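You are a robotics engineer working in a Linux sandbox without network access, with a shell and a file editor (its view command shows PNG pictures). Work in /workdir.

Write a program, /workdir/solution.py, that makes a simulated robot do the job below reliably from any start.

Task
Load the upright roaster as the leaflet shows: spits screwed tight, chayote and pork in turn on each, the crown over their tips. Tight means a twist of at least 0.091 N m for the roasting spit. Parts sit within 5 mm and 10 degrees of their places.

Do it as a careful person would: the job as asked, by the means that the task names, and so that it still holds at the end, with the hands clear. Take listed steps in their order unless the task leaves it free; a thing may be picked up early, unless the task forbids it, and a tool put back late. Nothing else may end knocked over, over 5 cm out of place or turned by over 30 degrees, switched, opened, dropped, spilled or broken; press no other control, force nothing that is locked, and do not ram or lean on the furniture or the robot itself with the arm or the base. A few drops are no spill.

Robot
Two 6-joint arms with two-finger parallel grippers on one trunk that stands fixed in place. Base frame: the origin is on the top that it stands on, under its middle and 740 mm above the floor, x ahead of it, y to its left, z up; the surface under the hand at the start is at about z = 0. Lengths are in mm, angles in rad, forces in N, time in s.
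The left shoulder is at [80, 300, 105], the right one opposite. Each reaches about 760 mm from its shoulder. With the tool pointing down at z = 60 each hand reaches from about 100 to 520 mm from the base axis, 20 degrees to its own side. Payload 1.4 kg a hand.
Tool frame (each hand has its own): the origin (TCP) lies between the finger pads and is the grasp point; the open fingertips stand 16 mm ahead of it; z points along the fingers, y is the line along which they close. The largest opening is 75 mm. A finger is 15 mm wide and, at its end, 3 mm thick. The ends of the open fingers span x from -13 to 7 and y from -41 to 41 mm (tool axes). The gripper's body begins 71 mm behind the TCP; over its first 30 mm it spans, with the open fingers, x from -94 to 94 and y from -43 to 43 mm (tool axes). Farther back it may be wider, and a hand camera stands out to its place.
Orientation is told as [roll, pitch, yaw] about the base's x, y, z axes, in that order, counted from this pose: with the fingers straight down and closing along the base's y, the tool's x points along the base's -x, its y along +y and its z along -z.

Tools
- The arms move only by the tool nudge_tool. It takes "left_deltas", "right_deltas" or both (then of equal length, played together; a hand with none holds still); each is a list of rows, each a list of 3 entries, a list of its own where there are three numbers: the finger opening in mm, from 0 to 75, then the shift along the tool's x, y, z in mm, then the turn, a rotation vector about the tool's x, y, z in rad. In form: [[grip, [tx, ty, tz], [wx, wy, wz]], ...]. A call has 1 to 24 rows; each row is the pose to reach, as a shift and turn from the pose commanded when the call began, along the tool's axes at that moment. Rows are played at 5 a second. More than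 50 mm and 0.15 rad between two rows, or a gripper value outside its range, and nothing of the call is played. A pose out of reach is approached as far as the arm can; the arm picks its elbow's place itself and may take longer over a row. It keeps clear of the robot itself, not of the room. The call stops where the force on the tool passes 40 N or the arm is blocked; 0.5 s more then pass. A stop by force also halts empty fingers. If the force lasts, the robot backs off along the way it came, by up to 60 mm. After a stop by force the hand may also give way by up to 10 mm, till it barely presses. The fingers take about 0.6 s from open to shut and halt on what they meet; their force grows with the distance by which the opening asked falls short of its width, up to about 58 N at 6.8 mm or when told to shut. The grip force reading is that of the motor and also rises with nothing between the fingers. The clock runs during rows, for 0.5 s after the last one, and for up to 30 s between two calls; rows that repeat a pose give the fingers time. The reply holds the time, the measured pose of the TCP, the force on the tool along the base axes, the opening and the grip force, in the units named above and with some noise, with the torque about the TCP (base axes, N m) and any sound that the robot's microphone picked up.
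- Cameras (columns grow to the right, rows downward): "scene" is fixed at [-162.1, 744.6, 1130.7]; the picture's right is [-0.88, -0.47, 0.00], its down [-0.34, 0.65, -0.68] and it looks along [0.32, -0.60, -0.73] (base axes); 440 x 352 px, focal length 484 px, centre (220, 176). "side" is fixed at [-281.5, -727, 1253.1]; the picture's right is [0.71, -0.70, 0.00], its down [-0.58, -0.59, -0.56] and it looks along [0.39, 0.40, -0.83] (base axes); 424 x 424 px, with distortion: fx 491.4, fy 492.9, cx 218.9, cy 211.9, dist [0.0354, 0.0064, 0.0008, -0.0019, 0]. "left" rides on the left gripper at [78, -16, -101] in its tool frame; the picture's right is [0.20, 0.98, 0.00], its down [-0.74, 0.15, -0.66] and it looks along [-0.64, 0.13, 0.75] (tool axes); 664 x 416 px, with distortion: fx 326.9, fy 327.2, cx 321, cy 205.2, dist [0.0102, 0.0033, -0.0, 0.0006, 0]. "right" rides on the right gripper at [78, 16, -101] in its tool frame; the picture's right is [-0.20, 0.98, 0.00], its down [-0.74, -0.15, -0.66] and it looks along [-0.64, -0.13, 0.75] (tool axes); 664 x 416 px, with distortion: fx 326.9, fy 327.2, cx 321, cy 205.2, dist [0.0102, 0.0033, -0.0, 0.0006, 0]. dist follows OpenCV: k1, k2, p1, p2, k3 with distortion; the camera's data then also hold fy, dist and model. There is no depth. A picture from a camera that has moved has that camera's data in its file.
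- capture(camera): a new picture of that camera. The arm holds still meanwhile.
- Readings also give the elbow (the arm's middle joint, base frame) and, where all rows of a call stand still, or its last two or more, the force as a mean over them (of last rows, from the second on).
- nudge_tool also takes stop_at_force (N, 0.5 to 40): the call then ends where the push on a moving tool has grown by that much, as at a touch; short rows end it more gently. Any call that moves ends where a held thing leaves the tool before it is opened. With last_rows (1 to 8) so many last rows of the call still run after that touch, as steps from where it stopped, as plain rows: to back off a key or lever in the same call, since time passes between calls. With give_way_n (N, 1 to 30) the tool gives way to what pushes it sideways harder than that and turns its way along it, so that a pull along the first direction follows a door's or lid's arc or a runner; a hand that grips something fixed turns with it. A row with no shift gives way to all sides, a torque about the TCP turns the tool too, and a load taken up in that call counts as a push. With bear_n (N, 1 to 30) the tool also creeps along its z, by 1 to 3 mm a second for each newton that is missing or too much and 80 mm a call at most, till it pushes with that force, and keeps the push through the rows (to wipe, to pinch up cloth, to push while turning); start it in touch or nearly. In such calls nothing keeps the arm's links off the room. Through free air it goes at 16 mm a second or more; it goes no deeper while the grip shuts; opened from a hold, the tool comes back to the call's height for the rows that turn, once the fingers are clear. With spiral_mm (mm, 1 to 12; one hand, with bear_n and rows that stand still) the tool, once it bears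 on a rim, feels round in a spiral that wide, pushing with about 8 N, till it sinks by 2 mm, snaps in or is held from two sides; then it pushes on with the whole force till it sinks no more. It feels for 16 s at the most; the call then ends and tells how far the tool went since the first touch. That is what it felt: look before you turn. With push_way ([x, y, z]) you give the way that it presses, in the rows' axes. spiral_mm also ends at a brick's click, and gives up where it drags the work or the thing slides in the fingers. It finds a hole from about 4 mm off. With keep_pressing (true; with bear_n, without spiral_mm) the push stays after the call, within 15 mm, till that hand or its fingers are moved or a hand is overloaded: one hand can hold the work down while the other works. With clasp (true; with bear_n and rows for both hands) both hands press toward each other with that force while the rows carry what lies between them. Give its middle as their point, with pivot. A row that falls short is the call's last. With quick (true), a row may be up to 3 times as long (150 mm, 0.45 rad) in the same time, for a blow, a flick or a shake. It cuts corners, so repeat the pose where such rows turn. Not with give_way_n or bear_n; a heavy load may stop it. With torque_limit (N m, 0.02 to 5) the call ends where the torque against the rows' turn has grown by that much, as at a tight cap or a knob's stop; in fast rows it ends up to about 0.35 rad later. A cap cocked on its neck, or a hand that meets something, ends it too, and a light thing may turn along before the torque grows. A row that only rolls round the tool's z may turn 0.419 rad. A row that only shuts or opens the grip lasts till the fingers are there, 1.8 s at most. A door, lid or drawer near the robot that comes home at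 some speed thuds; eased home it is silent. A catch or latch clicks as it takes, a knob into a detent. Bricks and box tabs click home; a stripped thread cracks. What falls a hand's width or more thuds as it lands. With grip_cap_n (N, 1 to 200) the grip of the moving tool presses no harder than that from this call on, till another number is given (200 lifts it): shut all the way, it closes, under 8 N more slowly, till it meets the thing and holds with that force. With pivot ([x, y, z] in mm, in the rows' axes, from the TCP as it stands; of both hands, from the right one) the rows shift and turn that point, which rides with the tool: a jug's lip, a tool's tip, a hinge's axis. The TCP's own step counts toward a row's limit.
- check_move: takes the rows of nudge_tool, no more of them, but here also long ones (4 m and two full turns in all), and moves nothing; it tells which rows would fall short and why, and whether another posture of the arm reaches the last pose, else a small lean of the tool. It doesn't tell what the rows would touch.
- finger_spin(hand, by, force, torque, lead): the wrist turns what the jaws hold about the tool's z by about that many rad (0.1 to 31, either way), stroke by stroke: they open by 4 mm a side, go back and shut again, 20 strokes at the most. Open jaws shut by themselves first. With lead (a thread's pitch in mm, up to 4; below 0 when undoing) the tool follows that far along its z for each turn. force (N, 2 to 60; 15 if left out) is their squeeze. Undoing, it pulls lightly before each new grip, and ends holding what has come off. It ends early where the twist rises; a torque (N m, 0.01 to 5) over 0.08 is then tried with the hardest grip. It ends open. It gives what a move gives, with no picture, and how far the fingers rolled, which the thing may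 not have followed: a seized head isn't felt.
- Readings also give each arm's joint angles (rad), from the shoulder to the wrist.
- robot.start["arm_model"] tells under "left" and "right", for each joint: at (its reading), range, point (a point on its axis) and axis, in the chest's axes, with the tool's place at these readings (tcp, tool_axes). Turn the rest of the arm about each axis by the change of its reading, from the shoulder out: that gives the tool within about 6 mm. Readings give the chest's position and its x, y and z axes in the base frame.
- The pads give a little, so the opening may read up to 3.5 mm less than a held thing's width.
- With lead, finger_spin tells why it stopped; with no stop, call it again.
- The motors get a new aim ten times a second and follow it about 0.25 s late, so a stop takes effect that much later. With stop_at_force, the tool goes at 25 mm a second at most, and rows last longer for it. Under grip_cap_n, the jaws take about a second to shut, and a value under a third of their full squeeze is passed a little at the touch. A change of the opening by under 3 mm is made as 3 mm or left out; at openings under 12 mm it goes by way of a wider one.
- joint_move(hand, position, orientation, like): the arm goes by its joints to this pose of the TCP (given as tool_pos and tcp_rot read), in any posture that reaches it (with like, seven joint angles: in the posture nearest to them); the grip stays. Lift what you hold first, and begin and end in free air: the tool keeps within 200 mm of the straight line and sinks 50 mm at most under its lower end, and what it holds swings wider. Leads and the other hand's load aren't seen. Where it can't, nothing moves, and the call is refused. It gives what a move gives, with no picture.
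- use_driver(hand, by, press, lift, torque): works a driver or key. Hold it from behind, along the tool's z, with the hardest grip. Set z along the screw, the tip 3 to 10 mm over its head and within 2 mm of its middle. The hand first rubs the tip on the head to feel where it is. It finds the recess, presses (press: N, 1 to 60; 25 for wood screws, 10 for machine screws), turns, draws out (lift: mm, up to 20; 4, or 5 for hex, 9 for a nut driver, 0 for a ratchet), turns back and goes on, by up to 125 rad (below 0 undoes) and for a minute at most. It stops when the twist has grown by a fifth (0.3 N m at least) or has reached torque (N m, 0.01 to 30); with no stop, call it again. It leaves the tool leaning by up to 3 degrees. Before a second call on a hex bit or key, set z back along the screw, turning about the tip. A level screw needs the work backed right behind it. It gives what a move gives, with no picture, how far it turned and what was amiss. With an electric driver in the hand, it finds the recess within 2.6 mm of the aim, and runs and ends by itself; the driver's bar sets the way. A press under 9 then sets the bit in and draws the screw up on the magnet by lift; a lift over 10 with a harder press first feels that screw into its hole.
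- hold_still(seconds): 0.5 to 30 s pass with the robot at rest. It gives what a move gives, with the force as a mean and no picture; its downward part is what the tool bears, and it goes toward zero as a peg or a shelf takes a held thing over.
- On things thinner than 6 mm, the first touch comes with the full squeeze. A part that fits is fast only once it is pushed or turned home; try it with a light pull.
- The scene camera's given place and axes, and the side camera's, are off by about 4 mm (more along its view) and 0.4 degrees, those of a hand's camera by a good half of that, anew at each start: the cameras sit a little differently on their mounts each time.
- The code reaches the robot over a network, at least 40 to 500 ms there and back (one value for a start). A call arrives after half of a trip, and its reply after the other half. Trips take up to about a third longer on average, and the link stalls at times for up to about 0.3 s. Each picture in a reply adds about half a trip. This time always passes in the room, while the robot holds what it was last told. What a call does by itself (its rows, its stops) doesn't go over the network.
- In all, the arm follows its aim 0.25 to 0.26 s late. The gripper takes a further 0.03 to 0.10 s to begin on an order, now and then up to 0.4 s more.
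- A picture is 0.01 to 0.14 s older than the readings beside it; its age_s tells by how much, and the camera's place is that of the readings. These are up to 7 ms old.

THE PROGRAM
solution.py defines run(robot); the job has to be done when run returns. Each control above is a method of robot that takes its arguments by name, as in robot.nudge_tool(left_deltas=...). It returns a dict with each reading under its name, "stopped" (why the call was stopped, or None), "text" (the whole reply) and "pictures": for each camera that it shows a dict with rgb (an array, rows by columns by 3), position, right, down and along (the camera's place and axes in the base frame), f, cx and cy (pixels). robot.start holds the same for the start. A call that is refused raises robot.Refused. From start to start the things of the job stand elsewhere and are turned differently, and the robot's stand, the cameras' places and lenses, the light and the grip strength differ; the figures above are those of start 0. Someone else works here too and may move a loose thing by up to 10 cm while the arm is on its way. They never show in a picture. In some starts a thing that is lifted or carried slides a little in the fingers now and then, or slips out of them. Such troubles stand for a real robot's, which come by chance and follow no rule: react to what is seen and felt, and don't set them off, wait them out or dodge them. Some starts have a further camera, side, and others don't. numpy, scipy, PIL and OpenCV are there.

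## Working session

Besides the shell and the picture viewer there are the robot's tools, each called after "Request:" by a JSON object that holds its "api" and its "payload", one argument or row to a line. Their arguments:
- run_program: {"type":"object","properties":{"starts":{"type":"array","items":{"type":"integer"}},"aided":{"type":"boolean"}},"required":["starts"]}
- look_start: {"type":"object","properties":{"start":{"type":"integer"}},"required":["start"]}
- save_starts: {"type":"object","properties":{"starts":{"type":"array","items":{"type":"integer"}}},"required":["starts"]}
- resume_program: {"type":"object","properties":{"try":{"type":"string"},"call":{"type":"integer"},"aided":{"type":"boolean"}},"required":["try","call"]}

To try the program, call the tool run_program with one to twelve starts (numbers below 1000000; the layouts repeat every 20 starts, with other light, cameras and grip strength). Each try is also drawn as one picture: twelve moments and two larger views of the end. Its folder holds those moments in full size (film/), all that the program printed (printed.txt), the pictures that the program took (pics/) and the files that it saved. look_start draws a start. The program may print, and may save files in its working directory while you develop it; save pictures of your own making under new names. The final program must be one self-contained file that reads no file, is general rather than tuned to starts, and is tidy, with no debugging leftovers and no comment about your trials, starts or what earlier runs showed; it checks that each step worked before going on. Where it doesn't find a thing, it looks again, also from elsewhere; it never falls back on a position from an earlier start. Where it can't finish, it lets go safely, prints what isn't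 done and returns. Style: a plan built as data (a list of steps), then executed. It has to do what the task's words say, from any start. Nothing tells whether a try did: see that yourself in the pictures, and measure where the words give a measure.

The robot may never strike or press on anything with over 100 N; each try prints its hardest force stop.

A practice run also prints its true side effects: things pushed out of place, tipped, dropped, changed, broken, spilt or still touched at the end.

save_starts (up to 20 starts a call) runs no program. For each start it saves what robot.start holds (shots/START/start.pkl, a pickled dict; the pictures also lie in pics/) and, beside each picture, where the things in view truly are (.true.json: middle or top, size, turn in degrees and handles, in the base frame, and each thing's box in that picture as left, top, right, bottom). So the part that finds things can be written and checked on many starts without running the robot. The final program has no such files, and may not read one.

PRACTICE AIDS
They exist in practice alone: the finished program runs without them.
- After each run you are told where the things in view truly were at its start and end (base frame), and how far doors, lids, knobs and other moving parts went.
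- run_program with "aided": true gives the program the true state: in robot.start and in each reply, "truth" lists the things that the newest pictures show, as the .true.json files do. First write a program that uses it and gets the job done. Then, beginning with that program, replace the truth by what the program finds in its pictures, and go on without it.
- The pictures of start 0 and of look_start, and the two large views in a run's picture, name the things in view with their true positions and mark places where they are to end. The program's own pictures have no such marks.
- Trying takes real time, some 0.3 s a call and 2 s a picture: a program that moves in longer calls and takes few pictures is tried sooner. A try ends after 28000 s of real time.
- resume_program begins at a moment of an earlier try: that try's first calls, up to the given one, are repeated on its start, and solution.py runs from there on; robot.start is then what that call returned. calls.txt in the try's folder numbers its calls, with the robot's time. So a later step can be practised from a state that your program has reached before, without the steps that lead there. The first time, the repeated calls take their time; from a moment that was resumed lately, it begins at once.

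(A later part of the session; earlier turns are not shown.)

```bash
cd /workdir && sed -n 1,300p src/g_job.py
```

```text
# ---------------------------------------------------------------- taking bearings
COUNTS = {Spit: 3, Chayote: 6, Pork: 6, Crown: 1}


class Scout:
    """Finds the roaster, calibrates the arms on it and keeps track of what lies where."""

    def __init__(self, robot):
        self.link = Link(robot)
        self.arms = [Arm(self.link, name) for name in HANDS]
        self.room = Room(self.arms)
        self.views, self.counts, self.seed = [], dict(COUNTS), itertools.count()

    def park(self, arm):
        if np.abs(arm.q - arm.parked).max() > 0.1:
            self.room.travel(arm, arm.parked)

    def use(self, arm):
        """Give one arm the table to itself."""
        self.park(self.room.other(arm))
        return arm

    def by_distance(self, place):
        return sorted(self.arms, key=lambda arm: abs(apart(place, arm.chain.base) - 250))

    def look(self, arm):
        return arm.look().without(np.concatenate([self.room.posts, arm.body(hand=False), self.room.other(arm).body()]))

    def look_from(self, arm, postures):
        """A picture from each of the postures that there is a clear way to."""
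        views = []
        for q in tour(postures, arm.q):
            with contextlib.suppress(NoWay):
                self.room.travel(arm, q)
                views.append(self.look(arm))
        return views

    def peek(self, arm, p, axes, points):
        """A picture of some points from a pose, or from as near to it as shows them."""
        rise, swing, back, aside = (a.reshape(-1, 1) for a in np.meshgrid([0, 15, 35], [0, -8, 8, -16, 16, -28, 28], [0, -20, 20, -45], [0, -22, 22]))
        level = np.array([np.cross(Z, axes[:, 1]), axes[:, 1] * [1, 1, 0]])
        q, slack = arm.chain.solve(p + rise * Z + np.hstack([back, aside]) @ level, axes @ rot(swing * DEG * Y))
        effort = norm(np.hstack([rise / 2, 2 * swing, back, aside]))[slack > 0.01]
        q = q[slack > 0.01]
        if not len(q):
            raise Trouble(f"the {arm.name} hand doesn't reach there")
        shown = (in_sight(self.room, arm, q, points, 11) > 0).mean(1)
        self.room.travel(arm, q[np.argmax(shown - effort / 250 - np.maximum(9 - self.room.clearance(arm, q), 0) / 3)])
        return self.look(arm)

    def find_roaster(self):
        for arm in self.arms:
            arm.rest()
            self.park(arm)
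        centre = find_foot(View(self.link.picture("scene")))
        for swing, arm in itertools.product((-40, -15, -60), self.arms):
            if centre is None:
                axes = tool_axes(arm.side * swing * DEG, 12 * DEG)
                place = at_height(arm.chain.base + 230 * heading(arm.side * swing * DEG), 170)
                self.room.travel(self.use(arm), arm.chain.solve(place, axes)[0])
                centre = find_foot(self.look(arm))
        if centre is None:
            raise Trouble("the roaster's foot is nowhere to be seen")
        self.room.roaster = Roaster(centre)

    def calibrate(self, arm, first):
        """Look at the foot from unlike postures, and fit the arm's errors to the pictures."""
        foot = self.room.roaster
        pool = viewpoints(self.room, self.use(arm), foot.pos + 15 * Z, (230, 440), lowest=100, seed=next(self.seed))
        pool = pool[(in_sight(self.room, arm, pool, foot.pos + circle(RIM_Z * Z, 70, n=8)) > 0).all(1)]
        if len(pool) < 10:
            raise Trouble(f"the {arm.name} hand can't get a view of the foot")
        views = self.look_from(arm, spread_out(pool, 10))
        seen = [(view, centre) for view in views if (centre := find_foot(view)) is not None]
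        if len(seen) < 4:
            raise Trouble("the foot is not where it was")
        arm.gain = np.median([table_gain(view, centre) for view, centre in seen], 0)
        for view in views:
            view.gain = arm.gain
            view.shed()
        sightings, yaw = [], None
        for view, centre in seen:
            sighting = sight_foot(view, centre, yaw)
            if sighting and sighting["studs"] >= 2:
                sightings.append((view, sighting))
                yaw = bearing(sighting["axes"][:, 0])
        if len(sightings) < 4:
            raise Trouble("the foot's studs don't show")
        self.room.roaster, misfit = calibrate(arm, sightings, foot, first)
        if misfit > 1.5:
            raise Trouble(f"the {arm.name} hand's pictures of the foot don't agree")
        for view in views:
            arm.place(view)
            view.shed()
        return views

    def survey(self, arm):
        """Photograph this arm's half of the table."""
        foot = self.room.roaster.pos
        cells = grid([90, foot[1] - 525], [580, foot[1] + 526], BOARD_Z, 25).reshape(-1, 3)
        behind = (cells[:, 0] > foot[0] + 150) & (np.abs(cells[:, 1] - foot[1]) < 170)
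        cells = cells[(cells[:, 1] * arm.side > -30) & (apart(cells, foot) > 90) & (apart(cells, arm.chain.base) > 75) & ~behind]
        return self.look_from(arm, covering(self.room, self.use(arm), cells, 13, next(self.seed)))

    def take_bearings(self):
        """Find the roaster, calibrate both arms on it, and map the table."""
        self.room.ground, self.room.things, views = None, [], []
        self.find_roaster()
        for i, arm in enumerate(self.by_distance(self.room.roaster.pos)):
            views += self.calibrate(arm, i == 0)
            views += self.survey(arm)
        roaster = self.room.roaster
        reaches = np.min([apart(roaster.at(roaster.STUDS), arm.chain.base) for arm in self.arms], 0)
        roaster.axes = roaster.axes @ rot(np.argmax(reaches) * 120 * DEG * Z)
        self.room.ground = Ground(roaster, views)
        self.restock(views, roaster.pos, 620)

    def restock(self, views, place, radius):
        """Replace what is known of the things round a place by what new pictures show."""
        room = self.room
        stacks = room.roaster.balls()[len(Roaster.BALLS):]
        cells = grid(np.maximum(place - radius - 60, [40, -900, 0]), np.minimum(place + radius + 60, [640, 900, 0]), 20)
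        room.things = [thing for thing in room.things if apart(thing.middle, place) > radius]
        found = take_stock([view.without(stacks) for view in views], cells, room.ground, self.counts, room.things + [room.roaster])
        room.things += [thing for thing in found if apart(thing.middle, place) < radius + 15]

    def look_round(self, place, radius=130.0):
        """Look afresh at the surroundings of a place."""
        cells = grid(place - radius, place + radius, BOARD_Z, 20).reshape(-1, 3)
        cells = cells[(apart(cells, place) < radius) & ~self.room.ground.barred(cells)]
        arm = self.use(self.by_distance(place)[0])
        self.restock(self.look_from(arm, covering(self.room, arm, cells, 5, next(self.seed))), place, radius)

    def loose(self, kind):
        """The things of a kind that are still to be put on; looks over the whole table when none is known."""
        if not any(type(thing) is kind for thing in self.room.things):
            self.restock([view for arm in self.arms for view in self.survey(arm)], self.room.roaster.pos, 620)
        things = [thing for thing in self.room.things if type(thing) is kind]
        if not things:
            raise Trouble(f"no {kind.name} is to be seen")
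        return things

    def sight(self, thing, view, play):
        """Correct a thing's pose by a picture."""
        found = fit(thing, [view], freedoms(*play))
        if found.share < thing.LEAST:
            raise Missing(f"the {thing.name} is not where it was")
        thing.adopt(found)

    def sight_held(self, arm, view, play=None):
        """Correct how a thing sits in the hand by a picture."""
        p, axes = view.tool
        thing = arm.held.carried_by(p, axes)
        frame = orthonormal(np.column_stack([np.cross(axes[:, 1], thing.axes[:, 2]), axes[:, 1], thing.axes[:, 2]]))
        found = fit(thing, [view], freedoms(*(play or thing.PLAY_IN_HAND), frame), about=p + axes @ PAD)
        if found.share < thing.LEAST:
            raise Trouble(f"the {thing.name} doesn't sit in the hand as it should")
        arm.held = found.seen_from(p, axes)
        return found


# ---------------------------------------------------------------- moving things
class Handler(Scout):
    """Picks things up, stands spits on their nuts and lays things down."""

    def __init__(self, robot):
        super().__init__(robot)
        self.site = None

    def pick_costs(self, arm, thing, held=None):
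        """For each grip and turn, how awkward it is to take a thing from where it rests, or to leave it there."""
        return self.room.costs(arm, *thing.holds(held), (0, thing.LIFT), thing.OPENING, [thing])

    def take_hold(self, arm, thing, choice):
        """Look at a thing, and shut the fingers on it."""
        self.site, arm.opening = thing.middle, OPEN
        p, axes = (a[choice] for a in thing.holds())
        self.sight(thing, self.peek(self.use(arm), p + thing.LIFT * Z, axes, thing.balls()[:, :3]), thing.PLAY)
        p, axes = (a[choice] for a in thing.holds())
        arm.opening = thing.OPENING
        self.room.travel(arm, arm.posture(p + thing.LIFT * Z, axes))
        arm.settle(p + thing.LIFT * Z, axes, PAD, 1.5)
        feel = isinstance(thing, Round) and thing.tilt == 0
        high = arm.lower(p, axes, 5.0, 8.0 if feel else 0.0)
        if high is not None:
            if high > 7:
                raise Trouble(f"the fingers met something above the {thing.name}")
            if feel:
                thing.pos[2] = (arm.pose()[0] + np.concatenate(fingers(arm.gap)) @ axes.T)[:, 2].min() - thing.BOTTOM
            arm.line(arm.pose()[0] + 1.5 * Z)
        if abs(arm.grip(0, thing.SQUEEZE) - thing.WIDTH) > 3.5:
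            raise Trouble(f"the fingers didn't shut on the {thing.name}")
        arm.held = thing.seen_from(*arm.pose())
        arm.held.pos[1] -= arm.held.at(thing.GRIPS[0][choice[0]] * Z)[1]
        self.room.things = [other for other in self.room.things if other is not thing]

    def let_go(self, arm, opening=None):
        """Open the fingers and draw them up; gives the thing where it was left."""
        thing = arm.held.carried_by(*arm.pose())
        arm.grip(opening or thing.OPENING)
        arm.held = None
        arm.lift(thing.LIFT)
        return thing

    def spots(self, thing, arms):
        """The thing at rest on free level places, those first that suit some arms best."""
        ground, reach = self.room.ground, apart(thing.BALLS, 0 * Z).max() + 9
        places = grid([150, ground.foot.pos[1] - 450], [480, ground.foot.pos[1] + 450], 0, 20).reshape(-1, 3)
        places[:, 2] = ground.height(places)
        level = (np.abs(ground.off_boards(places)) > reach + 3) & (apart(places, ground.foot.pos) > FOOT_R + reach + 10)
        places = places[level & (between(balls(places + 10 * Z, reach)[:, None], self.room.clutter([thing])) > 18)]
        effort = sum(((apart(places, arm.chain.base) - 320) / 80) ** 2 for arm in arms) + apart(places, thing.pos) / 300
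        for i in peaks(places, np.exp(-effort / 10), 30, 30):
            for yaw in (0, 40, 80)[:3 if thing.TURNS == 3 else 1]:
                yield thing.moved(places[i] - thing.BOTTOM * Z, rot(yaw * DEG * Z))

    def lay_down(self, arm, spot):
        """Leave the held thing at a spot."""
        costs = self.pick_costs(arm, spot, arm.held)[0]
        if not np.isfinite(costs.min()):
            raise Trouble(f"the {spot.name} can't be put down there")
        p, axes = (a[0, np.argmin(costs)] for a in spot.holds(arm.held))
        self.room.travel(arm, arm.posture(p + 25 * Z, axes))
        self.site = spot.pos
        self.sight_held(arm, self.look(arm))
        p, axes = (a[0, np.argmin(costs)] for a in spot.holds(arm.held))
        arm.settle(p + 25 * Z, axes, arm.held.pos, 2.0)
        if (arm.lower(p, axes, 6.0, 2.0 if isinstance(spot, Round) else 10.0) or 0) > 12:
            raise Trouble(f"something is in the {spot.name}'s way")
        spot.pos[:2] = self.let_go(arm).pos[:2]
        self.room.things.append(spot)

    def put_aside(self, arm, onward=None):
        """Lay the held thing down; where it can be, at a spot from which some arm can take it on."""
        thing, fallback = arm.held.carried_by(*arm.pose()), None
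        for spot in self.spots(thing, [arm] + list(onward or [])[:1]):
            if np.isfinite(self.pick_costs(arm, spot, arm.held).min()):
                fallback = fallback or spot
                if not onward or self.best_hold([spot], onward):
                    return self.lay_down(arm, spot)
        if fallback is None:
            raise Trouble(f"there is no free place for the {thing.name}")
        return self.lay_down(arm, fallback)

    def best_hold(self, things, onward):
        """The arm, thing, grip and turn that cost least, given what each grip costs each arm afterwards; or None."""
        best, least = None, np.inf
        for (arm, later), thing in itertools.product(onward.items(), things):
            costs = self.pick_costs(arm, thing) + later + thing.GRIPS[2][:, None]
            if costs.min() < least:
                best, least = (arm, thing, np.unravel_index(np.argmin(costs), costs.shape)), costs.min()
        return best

    def bring_closer(self, things, onward):
        """Move one of some things to where an arm can take it on."""
        reachable = [(arm, thing) for thing in things for arm in self.arms if np.isfinite(self.pick_costs(arm, thing).min())]
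        for arm, thing in reachable:
            for spot in self.spots(thing, [arm, next(iter(onward))]):
                hold = self.best_hold([thing], {arm: self.pick_costs(arm, spot).min(1, keepdims=True)})
                if hold and self.best_hold([spot], onward):
                    self.take_hold(*hold)
                    arm.lift(thing.LIFT)
                    return self.put_aside(arm, onward)
        raise Trouble(f"no hand can fetch a {things[0].name}")

    def pinches(self, spit):
        """Ways to pinch a lying spit near its tip: where along it, tool poses, and a cost for each."""
        along, flip, pitch, lean = (a.ravel() for a in np.meshgrid([97.0, 86.0, 75.0], [0, np.pi], range(-20, 31, 5), [0, -7, 7, -14, 14]))
        axes = rot(np.outer(lean * DEG, spit.axes[:, 2])) @ tool_axes(bearing(spit.axes[:, 2]) + flip, pitch * DEG)
        return along, spit.at(np.outer(along, Z)) - axes @ PINCH, axes, (97 - along) / 8 + (pitch / 18) ** 2 + (lean / 6) ** 2

    def raising(self, arm, spit, p, axes):
        """The tool poses that swing a pinched spit up about its nut's edge till it hangs; None where the arm can't.

        Where the hand can't get over the nut, the nut is dragged part of the way.
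        """
        edge, t = spit.pos - NUT_R * Z, np.linspace(0, 1, 17)[1:, None]
        lever = p + axes @ PINCH - edge
        out, first = heading(bearing(lever)), np.arcsin(unit(lever)[2])
        angles = first + t * (68 * DEG - first)
        arc = edge + norm(lever) * (np.cos(angles) * out + np.sin(angles) * Z) + 30 * t ** 8 * Z
        for drag, tilt in itertools.product((0.0, 0.3, 0.6), (20, 10, 0, -10, -20)):
            last = rot(tilt * DEG * np.cross(Z, out)) @ tool_axes(bearing(axes[:, 1]) - np.pi / 2)
            turns = axes @ rot(t * rotvec(axes.T @ last))
            way = arc + drag * norm(lever) * t ** 2 * out - turns @ PINCH
            if np.isfinite(self.room.costs(arm, way, turns, (0,), 8.0, [spit]).max()):
                return way, turns
        return None

    def best_pinch(self, spits, onward):
        """The arm, spit and pinch that cost least; or None."""
        offers = []
        for spit, arm in itertools.product(spits, self.arms):
            _, p, axes, costs = self.pinches(spit)
            costs = costs + self.room.costs(arm, p, axes, (0, 30), 20.0, [spit]) + (arm not in onward)
            offers += [(costs[i], arm, spit, i) for i in np.argsort(costs)[:10] if np.isfinite(costs[i])]
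        for _, arm, spit, i in sorted(offers, key=lambda offer: offer[0]):
            if self.raising(arm, spit, *(a[i] for a in self.pinches(spit)[1:3])):
                return arm, spit, i
        return None
```

```bash
cd /workdir && sed -n 300,600p src/g_job.py
```

```text
        return None

    def pinch(self, arm):
        """Shut the fingers on a rod so lightly that it can swing between them; they stop a little differently each time."""
        opening = 2 * ROD_R + 0.2
        for attempt in range(30):
            with contextlib.suppress(Slipped):
                arm.work_fingers([opening] * 5 if opening >= 6 else [12, 12, opening + 3.2, opening + 3.2] + [opening] * 3)
                arm.work_fingers([opening] * 2)
            force = float(arm.read("finger_force"))
            if arm.gap < 5:
                break
            if 2.4 < force < 5.2 + attempt / 8:
                return
            opening += 0.08 if force > 4 else -0.08
            arm.grip(16)
        raise Trouble("the fingers get no light hold of the spit")

    def straighten(self, arm, along, side):
        """Friction leaves a swung spit slanting to one side. Tip the hand that way and back, and measure how it then hangs."""

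        def hanging(angles):
            axes = rot(np.outer(angles * DEG, Y)) @ DOWN
            return PINCH - along * axes[..., 2], axes

        now = side * np.arcsin(-arm.pose()[1][2, 0]) / DEG
        arm.held = Spit(*(a[0] for a in hanging(np.zeros(1))))
        fan = np.concatenate([Spit(*pose).seen_from(arm.held.pos, arm.held.axes).balls() for pose in zip(*hanging(side * (np.arange(10, 61, 25) + now)))])
        arm.held.BALLS = np.concatenate([fan, Spit.BALLS])
        places = grid([180, -400], [400, 400], along + 75, 40).reshape(-1, 1, 3)
        yaws = bearing(places - arm.chain.base) + np.arange(-90, 91, 30) * DEG
        axes = tool_axes(yaws, side * np.array([-35, 0])[:, None, None] * DEG)
        q, slack = arm.chain.solve(places - axes @ PINCH, axes)
        q = q[:, slack.min(0) > 0.05]
        for i in np.argsort(norm(q[0] - arm.q)):
            if self.room.clearance(arm, q[:, i], floor=TRAVEL_Z).min() > 18:
                self.room.travel(arm, q[0, i])
                arm.follow([q[1, i]] * 3)
                break
        view = self.look(arm)
        p, axes = view.tool
        pos, swings = hanging(np.arange(-40, 41, 2))
        best = np.argmax(scan(Spit(0 * Z), p + pos @ axes.T, axes @ swings, [view]))
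        arm.held = Spit(pos[best], swings[best])
        self.sight_held(arm, view, ((2, 0.5, 3), (1, 2, 0)))

    def stand_up(self, spits, onward):
        """Let one of the lying spits swing up in a light pinch, and stand it on its nut."""
        best = self.best_pinch(spits, onward)
        if best is None:
            raise Trouble("no hand gets at a spit's tip")
        arm, spit, i = best
        self.site, arm.opening = spit.middle, OPEN
        along, p, axes, _ = (a[i] for a in self.pinches(spit))
        self.sight(spit, self.peek(self.use(arm), p + 40 * Z, axes, spit.balls()[:, :3]), ((4, 4, 0), (0, 0, 3)))
        along, p, axes, _ = (a[i] for a in self.pinches(spit))
        arm.opening = 20.0
        self.room.travel(arm, arm.posture(p + 30 * Z, axes))
        arm.settle(p + 30 * Z, axes, PINCH)
        high = arm.lower(p, axes, 8.0, 5.0)
        if high is not None:
            if high > 10:
                raise Trouble("the fingers met something above the spit")
            arm.line(arm.pose()[0] + 0.5 * Z)
        self.pinch(arm)
        way = self.raising(arm, spit, *arm.pose())
        if way is None:
            raise Trouble("the spit can't be raised from there")
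        self.room.things.remove(spit)
        arm.trace(*way)
        self.straighten(arm, along, np.sign((spit.pos - p) @ axes[:, 0]))
        self.put_aside(arm, onward)


# ---------------------------------------------------------------- loading the roaster
class Job(Handler):
    """The steps of the job."""

    def heights(self, goal):
        """How far above its place a part hovers, and from how far above it may be let go."""
        if isinstance(goal, Spit):
            return STUD_H + 8, 0.0
        return FLOOR_Z + SPIT_L + 10 - goal.pos[2] - goal.BOTTOM, max(85 - goal.pos[2], 4)

    def fit_costs(self, arm, goal, held=None):
        """For each grip and turn, how awkward it is to put a part in its place."""
        return self.room.costs(arm, *goal.holds(held), self.heights(goal), goal.WIDTH + 12)

    def fetch(self, kind, k):
        """Get a part into a hand that can put it in its place."""
        goal = self.room.roaster.place(kind, k)
        onward = {arm: self.fit_costs(arm, goal).min(1, keepdims=True) for arm in self.arms}
        onward = dict(sorted([item for item in onward.items() if np.isfinite(item[1].min())], key=lambda item: item[1].min()))
        if not onward:
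            raise Trouble(f"no hand reaches the {kind.name}'s place")
        for _ in range(4):
            things = self.loose(kind)
            upright = [thing for thing in things if thing.tilt < 45 * DEG]
            if hold := self.best_hold(upright, onward):
                self.take_hold(*hold)
                hold[0].lift(25)
                return hold[0]
            if upright:
                self.bring_closer(upright, onward)
            else:
                self.stand_up(things, onward)
        raise Trouble(f"no {kind.name} could be brought within reach")

    def over_place(self, arm, k, turn, rise=0.0):
        """The tool pose that has the held part at a height above its place."""
        p, axes = (a[0, turn] for a in self.room.roaster.place(type(arm.held), k).holds(arm.held))
        return p + rise * Z, axes

    def line_up(self, arm, k, turn, hover, play=None):
        """Measure the held part and the roaster in one picture."""
        roaster = self.room.roaster
        tops = roaster.at(roaster.STUDS) + (STUD_H if isinstance(arm.held, Spit) else SPIT_L) * Z
        points = np.concatenate([circle(top - drop * Z, 4, n=4) for top in (tops if k is None else [tops[k]]) for drop in (0, 10)])
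        view = self.peek(arm, *self.over_place(arm, k, turn, hover), points)
        self.site = roaster.pos
        held = self.sight_held(arm, view, play)
        self.sight(roaster, view.without(held.balls() + [0, 0, 0, 2]), ((3, 3, 0), (0, 0, 1.5)))

    def best_turn(self, arm, k):
        costs = self.fit_costs(arm, self.room.roaster.place(type(arm.held), k), arm.held)[0]
        if not np.isfinite(costs.min()):
            raise Trouble(f"the {arm.held.name} sits too askew in the hand")
        return np.argmin(costs)

    def set_spit(self, k):
        """Set a spit's nut on its stud. A touch on the stud's top first tells how far down the nut is held."""
        arm = self.fetch(Spit, k)
        turn, hover = self.best_turn(arm, k), STUD_H + 8
        for _ in range(4):
            self.line_up(arm, k, turn, hover, ((1.5, 0.5, 3), (1, 2, 0)))
            p, axes = self.over_place(arm, k, turn, STUD_H)
            aside = 8.5 * axes[:, 1] * np.sign((arm.pose()[0] - p) @ axes[:, 1])
            arm.settle(p + aside + 8 * Z, axes, arm.held.pos, 1.5)
            high = arm.lower(p + aside, axes, 8.0, 8.0)
            if high is not None:
                arm.held.pos = arm.held.at(-high * Z)
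            arm.lift(8)
            self.line_up(arm, k, turn, hover - 2, ((1.5, 0.5, 0), (1, 2, 0)))
            arm.settle(*self.over_place(arm, k, turn, STUD_H + 4), arm.held.pos, 0.6)
            p, axes = self.over_place(arm, k, turn)
            if (arm.lower(p, axes, 20.0, 1.0) or 0) > 6:
                arm.feel_in(5)
            if arm.pose()[0][2] - p[2] < 6:
                self.mount(arm, k)
                return
            arm.lift(10)
        raise Trouble("the nut doesn't go on its stud")

    def mount(self, arm, k):
        """Leave the held part on the roaster."""
        kind = type(arm.held)
        arm.grip(kind.WIDTH + 14)
        arm.held = None
        if k is None:
            self.room.roaster.crowned = True
        else:
            self.room.roaster.stacks[k].append(kind)
        self.counts[kind] -= 1
        arm.lift(FLOOR_Z + SPIT_L + TIP_Z + 10 - arm.pose()[0][2])

    def stroke_room(self, arm, spit, held=None):
        """For each grip and turn, how many more turns the hand can pass through clockwise, and counter-clockwise."""
        free = np.isfinite(self.room.costs(arm, *spit.holds(held), (0,), 20.0))
        return [np.cumprod([np.roll(free, way * i, 1) for i in range(1, 19)], 0).sum(0) for way in (1, -1)]

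    def screw_tight(self, k):
        """Turn a spit clockwise, stroke by stroke, till its rod slips in the hardest grip."""
        roaster = self.room.roaster
        if not roaster.stacks[k]:
            self.set_spit(k)
        spit = Spit(roaster.at(roaster.STUDS[k]) + 2 * Z, roaster.axes)
        sweeps = {arm: sum(self.stroke_room(arm, spit)) for arm in self.arms}
        hold = self.best_hold([spit], {arm: np.where(n >= 4, 60 / np.clip(n, 1, 18), np.inf) for arm, n in sweeps.items()})
        if hold is None:
            raise Trouble("no hand has room to turn the spit")
        arm, _, (grip, now) = hold
        try:
            self.take_hold(*hold)
        except Missing:
            roaster.stacks[k].clear()
            self.counts[Spit] += 1
            raise
        held, arm.held = spit.seen_from(*(a[grip, now] for a in spit.holds())), None
        ahead, behind = (n[0, now] for n in self.stroke_room(arm, spit, held))
        low, high, turned, twists = now - ahead, now + behind, 0.0, []

        def sweep(first, last, sink, **options):
            t = np.linspace(0, 1, 2 + int(1.5 * abs(last - first)))[1:, None]
            turns = spit.axes @ rot((first + t * (last - first)) * 10 * DEG * Z) @ held.axes.T
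            arm.trace(spit.pos - sink * t * Z - turns @ held.pos, turns, **options)

        while turned < 5 * 360:
            sweep(now, low, 1.0)
            turned += 10 * (now - low)
            twists.append(-arm.read("ft_torque")[2])
            print(turned, twists[-1])
            arm.grip(18)
            sweep(low, high, 0.0)
            now = high
            if abs(arm.grip(0) - spit.WIDTH) > 2:
                raise Trouble("the spit is no longer between the fingers")
        arm.grip(20)
        arm.lift(FLOOR_Z + SPIT_L + TIP_Z + 10 - arm.pose()[0][2])

    def slip_on(self, kind, k):
        """Thread a round on a spit, or the crown on all three."""
        arm = self.fetch(kind, k)
        goal, turn = self.room.roaster.place(kind, k), self.best_turn(arm, k)
        hover, _ = self.heights(goal)
        for _ in range(3):
            self.line_up(arm, k, turn, hover)
            arm.settle(*self.over_place(arm, k, turn, hover - 4), arm.held.pos)
            before = arm.held.pos
            if not arm.line(*self.over_place(arm, k, turn, hover - 24), step=2.0, stop_at_force=5):
                self.sight_held(arm, self.look(arm))
                if norm(arm.held.pos - before) < 4:
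                    break
            arm.lift(24)
        else:
            raise Trouble(f"the {kind.name} doesn't go over the tip")
        rises = np.arange(hover - 24, 1.5, -1.0)
        p, axes = self.over_place(arm, k, turn)
        clear = self.room.clearance(arm, arm.posture(p + np.outer(rises, Z), axes), kind.WIDTH + 12, NOTHING, floor=None) > 4
        arm.line(p + rises[max(np.cumprod(clear).sum() - 1, 0)] * Z, axes, step=5.0, stop_at_force=6)
        self.mount(arm, k)

    def clear_hands(self):
        for arm in self.arms:
            self.park(arm)

    def recover(self):
        """After a failed step: put down what is held, and look afresh at where the hand was at work."""
        for arm in self.arms:
            if arm.held is not None and abs(arm.gap - arm.held.WIDTH) < 5:
                arm.lift(20)
                self.put_aside(arm)
            elif arm.opening < OPEN:
                self.site = self.site if arm.held is None else arm.pose()[0]
                arm.held = None
                arm.grip(min(max(arm.gap + 10, arm.opening), OPEN))
                arm.lift(40)
                arm.opening = OPEN
        if self.room.ground and self.site is not None:
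            self.look_round(at_height(self.site, 0))
        self.site = None


PLAN = [
    ("find the roaster and its parts", Job.take_bearings, ()),
    *[step for k in range(3) for step in ((f"set spit {k + 1} on its stud", Job.set_spit, (k,)),
                                          (f"screw spit {k + 1} tight", Job.screw_tight, (k,)))],
    *[(f"put a {kind.name} on spit {k + 1} (layer {layer + 1})", Job.slip_on, (kind, k))
      for layer, kind in enumerate((Chayote, Pork, Chayote, Pork)) for k in range(3)],
    ("put the crown over the tips", Job.slip_on, (Crown, None)),
    ("take the hands clear", Job.clear_hands, ()),
]
TRIES = 5


def carry_out(job, title, step, arguments):
    """Do one step of the plan, with fresh tries after a trouble. Tells whether it worked."""
    for _ in range(TRIES):
        try:
            step(job, *arguments)
            return True
        except Trouble as trouble:
            print(f"{title}: {trouble}")
        with contextlib.suppress(Trouble):
            job.recover()
    return False


def run(robot):
    job = Job(robot)
    for i, step in enumerate(PLAN):
        if not carry_out(job, *step):
            with contextlib.suppress(Trouble):
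                job.clear_hands()
            print("Not done:", "; ".join(title for title, _, _ in PLAN[i:]))
            return
    print("The roaster is loaded.")
```

```bash
cd /workdir && cat src/d_parts.py src/d_stock.py
```

```text
# ---------------------------------------------------------------- the parts' shapes
def balls(centres, radius):
    centres = np.reshape(centres, (-1, 3))
    return np.column_stack([centres, np.broadcast_to(radius, len(centres))])


def between(a, b):
    """The gap between two sets of balls."""
    return np.min(norm(a[..., None, :3] - b[:, :3]) - a[..., None, 3] - b[:, 3], axis=(-1, -2), initial=np.inf)


def stroke(a, b, count, weight=1.0):
    """Points along a straight edge, with tangents as long as each point counts."""
    a, b = np.array(a, float), np.array(b, float)
    return a + (b - a) * (np.arange(count)[:, None] + 0.5) / count, np.tile(weight * (b - a) / count, (count, 1))


def hoop(centre, radius, count, weight=1.0):
    out = heading(np.arange(count) * 2 * np.pi / count)
    return centre + radius * out, np.cross(Z, out) * weight * radius * 2 * np.pi / count


def flanks(eye, radius, low, high, count):
    """The two lines that a cylinder round z shows to each eye."""
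    spread = np.arccos(np.minimum(radius / apart(eye, 0 * Z), 1))
    points, tangents = stroke(low * Z, high * Z, count)
    return [(points + radius * heading(bearing(eye) + side * spread)[:, None], -side * tangents) for side in (-1, 1)]


def drum(eye, radius, low, high, count=24, rounded=0.0):
    """The edges that a solid cylinder shows; with rounded rims, only its outline."""
    radius, low, high = radius - rounded, low + rounded, high - rounded
    found = flanks(eye, radius, low, high, count // 6)
    for height, up in ((low, -1), (high, 1)):
        points, tangents = hoop(height * Z, radius, count)
        wall, face = eye[:, :2] @ points[:, :2].T > radius ** 2, up * (eye[:, 2:] - height) > 0
        seen = up * (1.0 * wall - face) if rounded else wall | face
        found.append((points, tangents * seen[..., None]))
    return [(p + rounded * unit(np.cross(t, p - eye[:, None])), t) for p, t in found]


def grips(heights, yaws, pitches, best_pitch):
    """Ways to hold a thing round its axis: the pads' heights, the tool's axes, and a cost for each."""
    height, yaw, pitch = (a.ravel() for a in np.meshgrid(heights, yaws, pitches))
    cost = ((pitch - best_pitch) / 20) ** 2 + ((height - heights[0]) / 30) ** 2 + ((yaw - yaws[0]) / 40) ** 2
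    return height, tool_axes(yaw * DEG, pitch * DEG), cost


class Thing:
    """A rigid part. Its kind gives its shape, in its own axes: balls that cover it and the edges that an eye sees."""

    EDGES, PARTS, LEAST = "all_edges", (), 0.27

    def __init__(self, pos, axes=np.eye(3)):
        self.pos, self.axes = np.array(pos, float), np.array(axes, float)

    def at(self, local):
        return self.pos + np.asarray(local, float) @ self.axes.T

    def moved(self, pos, axes):
        thing = copy.copy(self)
        thing.pos, thing.axes = pos, axes
        return thing

    def seen_from(self, p, axes):
        return self.moved((self.pos - p) @ axes, axes.T @ self.axes)

    def carried_by(self, p, axes):
        return self.moved(p + axes @ self.pos, axes @ self.axes)

    def adopt(self, other):
        self.pos, self.axes = other.pos, other.axes

    def balls(self):
        return balls(self.at(self.BALLS[:, :3]), self.BALLS[:, 3])

    @property
    def middle(self):
        return self.at(self.BALLS[:, :3].mean(0))

    @property
    def tilt(self):
        return np.arccos(np.clip(self.axes[2, 2], -1, 1))

    def holds(self, held=None):
        """Tool poses for each way to hold the thing (or for the way it is held), at each turn in which it looks the same."""
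        turns = self.axes @ rot(np.outer(np.arange(self.TURNS) * 2 * np.pi / self.TURNS, Z))
        if held is not None:
            axes = turns[None] @ held.axes.T
            return self.pos - axes @ held.pos, axes
        height, axes, _ = self.GRIPS
        axes = turns @ axes[:, None]
        return self.at(np.outer(height, Z))[:, None] - axes @ PAD, axes


class Round(Thing):
    """Its origin is its middle; the hole runs along z."""

    EDGES, TURNS, BOTTOM, TOP = "colour_edges", 24, -ROUND_H / 2, ROUND_H / 2
    WIDTH, OPENING, SQUEEZE, LIFT = 39.0, 54.0, 3, 28.0
    PLAY, PLAY_IN_HAND = ((4, 4, 0), (0, 0, 0)), ((3, 0.7, 1.5), (1.5, 4, 0))
    GRIPS = grips([0.0], [0], range(-25, 36, 5), 10)
    BALLS = np.concatenate([balls(circle(0 * Z, 12.5, n=10), 8.5), balls(0 * Z, 8.5)])

    def edges(self, eye):
        mouth, tangents = hoop(0 * Z, HOLE_R - 0.3, 12, 1.5)
        return drum(eye, ROUND_R, self.BOTTOM, self.TOP, 30, 3.0) + [(mouth + np.sign(eye[:, None, 2:]) * 7.5 * Z, tangents)]


class Chayote(Round):
    name = "chayote round"

    @staticmethod
    def colour(view):
        return (view.red < 0.07 + 0.1 * view.blue) & (view.blue < -0.2)


class Pork(Round):
    name = "pork round"

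    @staticmethod
    def colour(view):
        return (view.red + 0.6 * view.blue > 0.2) & (view.blue > -0.17) & (view.red > 0.2)


class Nut(Thing):
    LEAST = 0.2
    BALLS = np.concatenate([balls(circle(z * Z, 8, n=6), 7.0) for z in (7, 15)])

    def edges(self, eye):
        return drum(eye, NUT_R - 0.3, 0.3, NUT_H - 0.3)


class Facets(Nut):
    def edges(self, eye):
        points, tangents = stroke(2 * Z, 17 * Z, 2)
        return [(points + NUT_R * heading(bearing(eye) + a * DEG)[:, None], tangents) for a in range(-50, 51, 20)]


class Rod(Thing):
    BALLS = balls(np.outer(np.arange(25, 110, 6), Z), 3.5)

    def edges(self, eye, low=NUT_H + 2):
        return flanks(eye, ROD_R, low, SPIT_L - 5, 12) + flanks(eye, ROD_R / 2, SPIT_L - 4, SPIT_L, 2)


class Spit(Thing):
    """Its origin is the middle of the nut's underside; z runs to the tip."""

    name, PARTS, LEAST = "spit", (Nut, Rod, Facets), 0.24
    TURNS, BOTTOM, TOP = 36, 0.0, SPIT_L
    WIDTH, OPENING, SQUEEZE, LIFT = 6.0, 24.0, 200, 50.0
    PLAY, PLAY_IN_HAND = ((5, 5, 0), (0, 0, 0)), ((1.5, 0.5, 1), (1, 2, 0))
    GRIPS = grips([80.0, 68.0, 56.0, 92.0], [0], range(-10, 26, 5), 0)
    BALLS = np.concatenate([Nut.BALLS, Rod.BALLS])

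    def edges(self, eye):
        return [edge for part in self.PARTS for edge in part.edges(self, eye)]


class Crown(Thing):
    """Its origin is the middle of its underside; one eye lies along x."""

    name, TURNS, BOTTOM, TOP = "crown", 3, 0.0, KNOB_Z
    WIDTH, OPENING, SQUEEZE, LIFT = 23.5, 40.0, 30, 30.0
    PLAY, PLAY_IN_HAND = ((4, 4, 2), (0, 0, 3)), ((2, 0.7, 2), (1, 3, 3))
    GRIPS = grips([21.0], [0, 15, -15, 30, -30, 45, -45, 60], range(-10, 31, 5), 10)
    BALLS = np.concatenate([balls(circle(2 * Z, r, n=3), 6.0) for r in (16, 26, 36)] + [balls([[0, 0, 8], [0, 0, 20]], 13)]
                           + [balls(circle(eye, 8, n=6), 4.5) for eye in circle(3 * Z, STUD_CIRCLE, n=3)])

    def edges(self, eye):
        middle = STUD_CIRCLE * X + CROWN_H * Z
        arm = [hoop(middle, 12, 14), hoop(middle, 4.4, 10, 1.5)] + [stroke([18, y, 5], [40, y, 5], 3) for y in (-6.2, 6.2)]
        turns = rot(np.outer(np.arange(3) * 120 * DEG, Z))
        return drum(eye, KNOB_R, 16, KNOB_Z, 18, 2.0) + [(p @ turn.T, t @ turn.T) for turn in turns for p, t in arm]


class Roaster(Thing):
    """The foot with what has been put on it. Its origin is on the table; the first stud lies along x."""

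    name, LEAST = "roaster", 0.2
    STUDS = circle(FLOOR_Z * Z, STUD_CIRCLE, n=3)
    BALLS = balls(circle(15 * Z, FOOT_R - 6, n=60), 8.0)

    def __init__(self, pos, yaw=0.0):
        super().__init__(at_height(pos, 0), rot(yaw * Z))
        self.stacks, self.crowned = ([], [], []), False

    def level(self, k):
        """The height of the place for the next part on a stud."""
        return FLOOR_Z + (NUT_H + ROUND_H * (len(self.stacks[k]) - 1) if self.stacks[k] else 0)

    def place(self, kind, k):
        """A part in its place: next on a stud, or, with no stud named, over all three."""
        return kind(at_height(self.pos if k is None else self.at(self.STUDS[k]), self.level(k or 0) - kind.BOTTOM), self.axes)

    def balls(self):
        local = [self.BALLS] + [balls(circle(self.level(0) * Z, r, n=3), 18.0) for r in (0, 25, 52) if self.crowned]
        for k, stud in enumerate(self.STUDS):
            local.append(Spit(stud).balls() if self.stacks[k] else balls(stud + 8 * Z, 4.0))
            local += [Round(stud + (NUT_H + ROUND_H * (i + 0.5)) * Z).balls() for i in range(len(self.stacks[k]) - 1)]
        local = np.concatenate(local)
        return balls(self.at(local[:, :3]), local[:, 3])

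    def edges(self, eye):
        found = [hoop(RIM_Z * Z, FOOT_R, 90, 0.5)]
        for k, stud in enumerate(self.STUDS):
            if self.stacks[k]:
                edges = Rod.edges(self, eye - stud, self.level(k) - FLOOR_Z + 1)
            else:
                edges = [(p, 2 * t) for p, t in drum(eye - stud, STUD_R, 0, STUD_H, 12, 0.5)]
            found += [(p + stud, t) for p, t in edges]
        return found


class Leaflet(Thing):
    """Its origin is the middle of its lower edge; x points behind it."""

    LEAN, HALF, LENGTH = 30 * DEG, 210.0, 295.0
    BALLS = balls(np.outer(np.linspace(-HALF, HALF, 9), Y), 1.0)

    def edges(self, eye):
        up = 150 * np.array([np.sin(self.LEAN), 0, np.cos(self.LEAN)])
        corners = [side * self.HALF * Y for side in (-1, 1)]
        return [stroke(*corners, 40)] + [stroke(corner, corner + up, 12, 1.5) for corner in corners]


# ---------------------------------------------------------------- fitting a part to pictures
def match(thing, pos, axes, view, field):
    """For each pose, how many millimetres of the thing's edges the picture bears out, and how many it could."""
    eye = np.einsum("ni,nij->nj", view.pos - pos, axes)
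    parts = [[np.broadcast_to(a, (len(pos),) + a.shape[-2:]) for a in part] for part in thing.edges(eye)]
    points, tangents = (np.concatenate(a, 1).astype(np.float32) for a in zip(*parts))
    turn = (np.swapaxes(axes, 1, 2) @ view.axes).astype(np.float32)
    local, tangents = (points - eye[:, None].astype(np.float32)) @ turn, tangents @ turn
    along = tangents[..., :2] - local[..., :2] * tangents[..., 2:] / np.maximum(local[..., 2:], 1)
    uv = view.pixel(local)
    seen, length = view.sample(field, uv), norm(along) + 1e-6
    u, v = along[..., 0], along[..., 1]
    shown = view.shows(uv)
    agree = (seen[..., 0] * (v * v - u * u) - seen[..., 1] * 2 * u * v) / length
    return (agree * shown).sum(1), (length * shown).sum(1)


def blurred(thing, view, mm):
    field, pixels = getattr(view, thing.EDGES), mm * view.scale(thing.middle)
    return cv2.GaussianBlur(field, (0, 0), pixels) * np.hypot(1, pixels / 1.2) if pixels > 0.5 else field


def freedoms(shift=(0, 0, 0), turn=(0, 0, 0), axes=np.eye(3)):
    """The ways in which a pose may be off, as rows of shift and turn, each one standard deviation long."""
    rows = np.kron(np.eye(2), axes.T) * np.concatenate([shift, np.multiply(turn, DEG)])[:, None]
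    return rows[norm(rows) > 0]


def fit(thing, views, ways, blur=2.5, about=None, count=120, rounds=9):
    """Move a thing the given ways till its edges lie best on the pictures'. Gives it, with the share borne out."""
    chance = np.random.default_rng(0)
    about = thing.middle if about is None else about
    weights = unit([min(view.scale(thing.middle), 1.6) for view in views]) ** 2

    def poses(x):
        turns = rot(x @ ways[:, 3:])
        return about + x @ ways[:, :3] + turns @ (thing.pos - about), turns @ thing.axes

    mean, spread = np.zeros(len(ways)), 1.3 * np.eye(len(ways))
    for i, mm in enumerate(blur * 0.7 ** np.arange(rounds)):
        x = mean + chance.normal(size=(count * (3 if i == 0 else 1), len(ways))) @ spread.T
        x[0] = mean
        score = sum(w * match(thing, *poses(x), view, blurred(thing, view, mm))[0] for w, view in zip(weights, views))
        best = x[np.argsort(1.5 * norm(x) ** 2 - score)[:count // 8]]
        mean = best.mean(0)
        spread = np.linalg.cholesky(0.8 * np.cov(best.T).reshape(len(ways), -1) + 0.2 * spread @ spread.T)
    pos, axes = poses(mean[None])
    thing = thing.moved(pos[0], axes[0])
    thing.share = borne_out(thing, views)
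    return thing


def borne_out(thing, views):
    """The share of a thing's edges that the pictures bear out; where it has parts, each must show."""
    if thing.PARTS:
        shares = [max(borne_out(part(thing.pos, thing.axes), views), 0) for part in thing.PARTS[:1 + len(views)]]
        return float(np.prod(shares) ** (1 / len(shares)))
    found, could = 0.0, 1e-9
    for view in views:
        slack = np.concatenate([[0 * Z], circle(0 * Z, 1.2, view.pos - thing.pos, 6)]) * (len(views) > 1)
        a, b = match(thing, thing.pos + slack, np.tile(thing.axes, (7, 1, 1)), view, blurred(thing, view, 0.6))
        weight = min(view.scale(thing.middle), 1.6) ** 2
        found, could = found + weight * a.max(), could + weight * max(b[0], 15)
    return float(found / could)


def best_views(thing, views, most):
    """The pictures that show a thing whole and large."""
    points = thing.balls()[:, :3]
    grades = np.array([view.shows(view.project(points), 8).mean() ** 3 * view.focal[0] / norm(view.pos - thing.middle)
                       * np.sqrt(max(unit(view.pos - thing.middle)[2], 0)) for view in views])
    return [views[i] for i in np.argsort(-grades)[:most] if grades[i] > max(0.15, 0.35 * grades.max())]
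# ---------------------------------------------------------------- what lies on the table
CELL = 3.0


def grid(low, high, z, step=CELL):
    return np.moveaxis(np.mgrid[low[0]:high[0]:step, low[1]:high[1]:step, z:z + 1][..., 0], 0, -1).astype(float)


def sharpness(view, points):
    """Pixels to the millimetre that a picture gives to level ground at some points."""
    d = points - view.pos
    return view.shows(view.project(points)) * np.minimum(np.maximum(-d[..., 2], 0) * view.focal[0] / norm(d) ** 2, 1.2)


def from_above(views, cells, layers):
    """The mean of some picture layers at cells of the table, and how well each cell was seen."""
    total, weight = 0, np.full(cells.shape[:-1], 1e-4)
    for view in views:
        w = sharpness(view, cells) ** 3
        total = total + w[..., None] * view.sample(np.float32(np.dstack(layers(view) + [view.free])), view.project(cells))
        weight += w
        view.shed()
    return np.moveaxis(total[..., :-1] / weight[..., None], -1, 0), weight ** (1 / 3)


def disc_mean(image, radius):
    disc = np.float32(cv2.getStructuringElement(cv2.MORPH_ELLIPSE, (2 * round(radius / CELL) + 1,) * 2))
    return cv2.filter2D(np.float32(image), -1, disc / disc.sum(), borderType=cv2.BORDER_CONSTANT)


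def peaks(points, scores, distance, most):
    """Indices of the best scores, none close to a better one."""
    scores, found = np.array(scores, float), []
    while len(found) < most and len(scores) and scores.max() > 0:
        found.append(np.argmax(scores))
        scores[norm(points - points[found[-1]]) < distance] = 0
    return found


class Ground:
    """The height of the table, its two boards and the dish."""

    def __init__(self, foot, views):
        self.foot, self.boards = foot, []
        cells = grid(foot.pos - [300, 520, 0], foot.pos + [260, 520, 0], BOARD_Z)
        (wood,), _ = from_above(views, cells, lambda v: [(v.blue < -0.17) & (v.red > 0.07) & (v.red + v.blue < 0.04)])
        for patch in blobs(opened(wood > 0.6, 5), 4000)[:2]:
            middle, size, angle = cv2.minAreaRect(np.float32(cells[patch][:, :2]))
            self.boards.append((at_height(middle, 0), rot(angle * DEG * Z), np.array(size) / 2 + 1))
        if len(self.boards) < 2:
            raise Trouble("the two boards don't show")
        middle = max((middle for middle, _, _ in self.boards), key=lambda middle: middle[1])
        self.pegs = balls(middle + [[111, y, BOARD_Z + 5] for y in (-70, 10, 90)], 5.0)
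        far = max(middle[0] + np.abs(axes[0, :2]) @ half for middle, axes, half in self.boards)
        self.leaflet = refit(Leaflet([far + 3, foot.pos[1], 1]), views, freedoms((6, 15, 0), (0, 0, 1)), 8)

    def barred(self, points):
        """Where no loose thing can lie: under the leaflet, off the table or at the robot's feet."""
        x, y, _ = np.moveaxis((points - self.leaflet.pos) @ self.leaflet.axes, -1, 0)
        feet = (points[..., 0] < 110) & (np.abs(np.abs(points[..., 1]) - 300) < 110) | (apart(points, 0 * Z) < 90)
        return (x > -5) & (np.abs(y) < Leaflet.HALF) | (np.abs(points[..., 1] - self.foot.pos[1]) > TABLE_HALF) | feet

    def off_boards(self, points):
        """How far points lie outside the boards; below 0 on them."""
        return np.min([(np.abs((points - middle) @ axes)[..., :2] - half).max(-1) for middle, axes, half in self.boards], 0)

    def height(self, points, slack=0.0):
        r = apart(points, self.foot.pos)
        return np.select([r < FOOT_R - 14 - slack, r < FOOT_R + slack, self.off_boards(points) < slack], [FLOOR_Z, RIM_Z, BOARD_Z], 0.0)

    def level_off(self, thing):
        """Set a thing flat on the ground, where it seems to lie so."""
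        heights = self.height(circle(thing.pos, 8.0, n=8))
        on_edge = np.ptp(self.height(circle(thing.pos, 24.0, n=16))) > 0
        if thing.tilt < (11 if on_edge else 25) * DEG:
            z = heights[np.argmin(np.abs(heights - thing.BOTTOM - thing.pos[2]))]
            thing.pos, thing.axes = at_height(thing.pos, z - thing.BOTTOM), rot(bearing(thing.axes[:, 0]) * Z)

    def laid_spits(self, nuts, yaws):
        """Poses in which spits would rest, with their nuts at some places."""
        nuts = nuts * [1, 1, 0] + (self.height(nuts, 5.0) + NUT_R)[:, None] * Z
        s = np.arange(40.0, 101.0, 12.0)
        under = self.height(nuts[:, None] + s[:, None] * heading(yaws)[:, None])
        slope = ((under + ROD_R - nuts[:, 2:]) / s).max(1)
        axes = rot(yaws[:, None] * Z) @ rot((np.pi / 2 - np.arctan(slope))[:, None] * Y)
        return nuts - axes[..., 2] * NUT_H / 2, axes


def scan(thing, pos, axes, views):
    """The share of a thing's edges that the pictures bear out, for each of many rough poses."""
    middles = pos + axes @ thing.BALLS[:, :3].mean(0)
    grades = np.array([sharpness(view, middles) ** 2 for view in views])
    grades *= (grades >= np.sort(grades, 0)[-min(4, len(views))]) & (grades > 0.3 * grades.max(0))
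    found, could = np.zeros(len(pos)), np.zeros(len(pos))
    for view, grade in zip(views, grades):
        chosen = np.nonzero(grade)[0]
        if len(chosen):
            field = blurred(thing.moved(np.median(pos[chosen], 0), np.eye(3)), view, 2.5)
            for part in np.array_split(chosen, 1 + len(chosen) // 2000):
                a, b = match(thing, pos[part], axes[part], view, field)
                found[part] += grade[part] * a
                could[part] += grade[part] * (b + 60)
            view.shed()
    return found / np.maximum(could, 1e-9)


def refit(thing, views, ways, most=5):
    views = best_views(thing, views, most)
    if not views:
        thing.share = 0.0
        return thing
    thing = fit(thing, views, ways)
    for view in views:
        view.shed()
    return thing


def take_stock(views, cells, ground, wanted, known):
    """Find things among some cells of the table, besides the known; wanted tells how many there can be of each kind."""
    (green, red, busy), seen = from_above(views, cells, lambda v: [Chayote.colour(v), Pork.colour(v), norm(v.all_edges)])
    usable = (seen > 0.3) & ~ground.barred(cells)
    found = []
    for kind, colour in ((Chayote, green), (Pork, red)):
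        fill = disc_mean(colour, 19)[usable]
        for i in peaks(cells[usable], fill - 0.3, 30, 8):
            found.append(refit(kind(at_height(cells[usable][i], 15)), views, freedoms((4, 4, 5), (14, 14, 0))))
            ground.level_off(found[-1])
    for thing in found:
        usable &= apart(cells, thing.pos) > 27
    places, busy = cells[::2, ::2][usable[::2, ::2]], disc_mean(busy, 14)[::2, ::2][usable[::2, ::2]]
    places = places[np.argsort(-busy)[:max(len(places) // 12, 150)]]
    if wanted[Crown] and len(places):
        pos, yaws = np.repeat(places, 15, 0), np.tile(np.arange(15) * 8 * DEG, len(places))
        pos[:, 2], axes = ground.height(pos), rot(yaws[:, None] * Z)
        for i in peaks(pos, scan(Crown(0 * Z), pos, axes, views), 30, 3):
            found.append(refit(Crown(pos[i], axes[i]), views, freedoms((3, 3, 3), (2, 2, 4))))
            ground.level_off(found[-1])
    if wanted[Spit] and len(places):
        pos, axes = ground.laid_spits(np.repeat(places, 72, 0), np.tile(np.arange(72) * 5 * DEG, len(places)))
        pos = np.concatenate([pos, places * [1, 1, 0] + ground.height(places)[:, None] * Z])
        axes = np.concatenate([axes, np.tile(np.eye(3), (len(places), 1, 1))])
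        for i in peaks(np.hstack([pos, 40 * axes[..., 2]]), scan(Spit(0 * Z), pos, axes, views), 25, 6 + 3 * wanted[Spit]):
            found.append(refit(Spit(pos[i], axes[i]), views, freedoms((3, 3, 4), (3, 3, 0), axes[i])))
            ground.level_off(found[-1])
    kept = []
    for thing in sorted(found, key=lambda thing: -thing.share):
        room_left = sum(type(other) is type(thing) for other in kept) < wanted[type(thing)]
        if room_left and thing.share > thing.LEAST and all(between(thing.balls(), other.balls()) > -4 for other in kept + known):
            kept.append(thing)
    return kept
```

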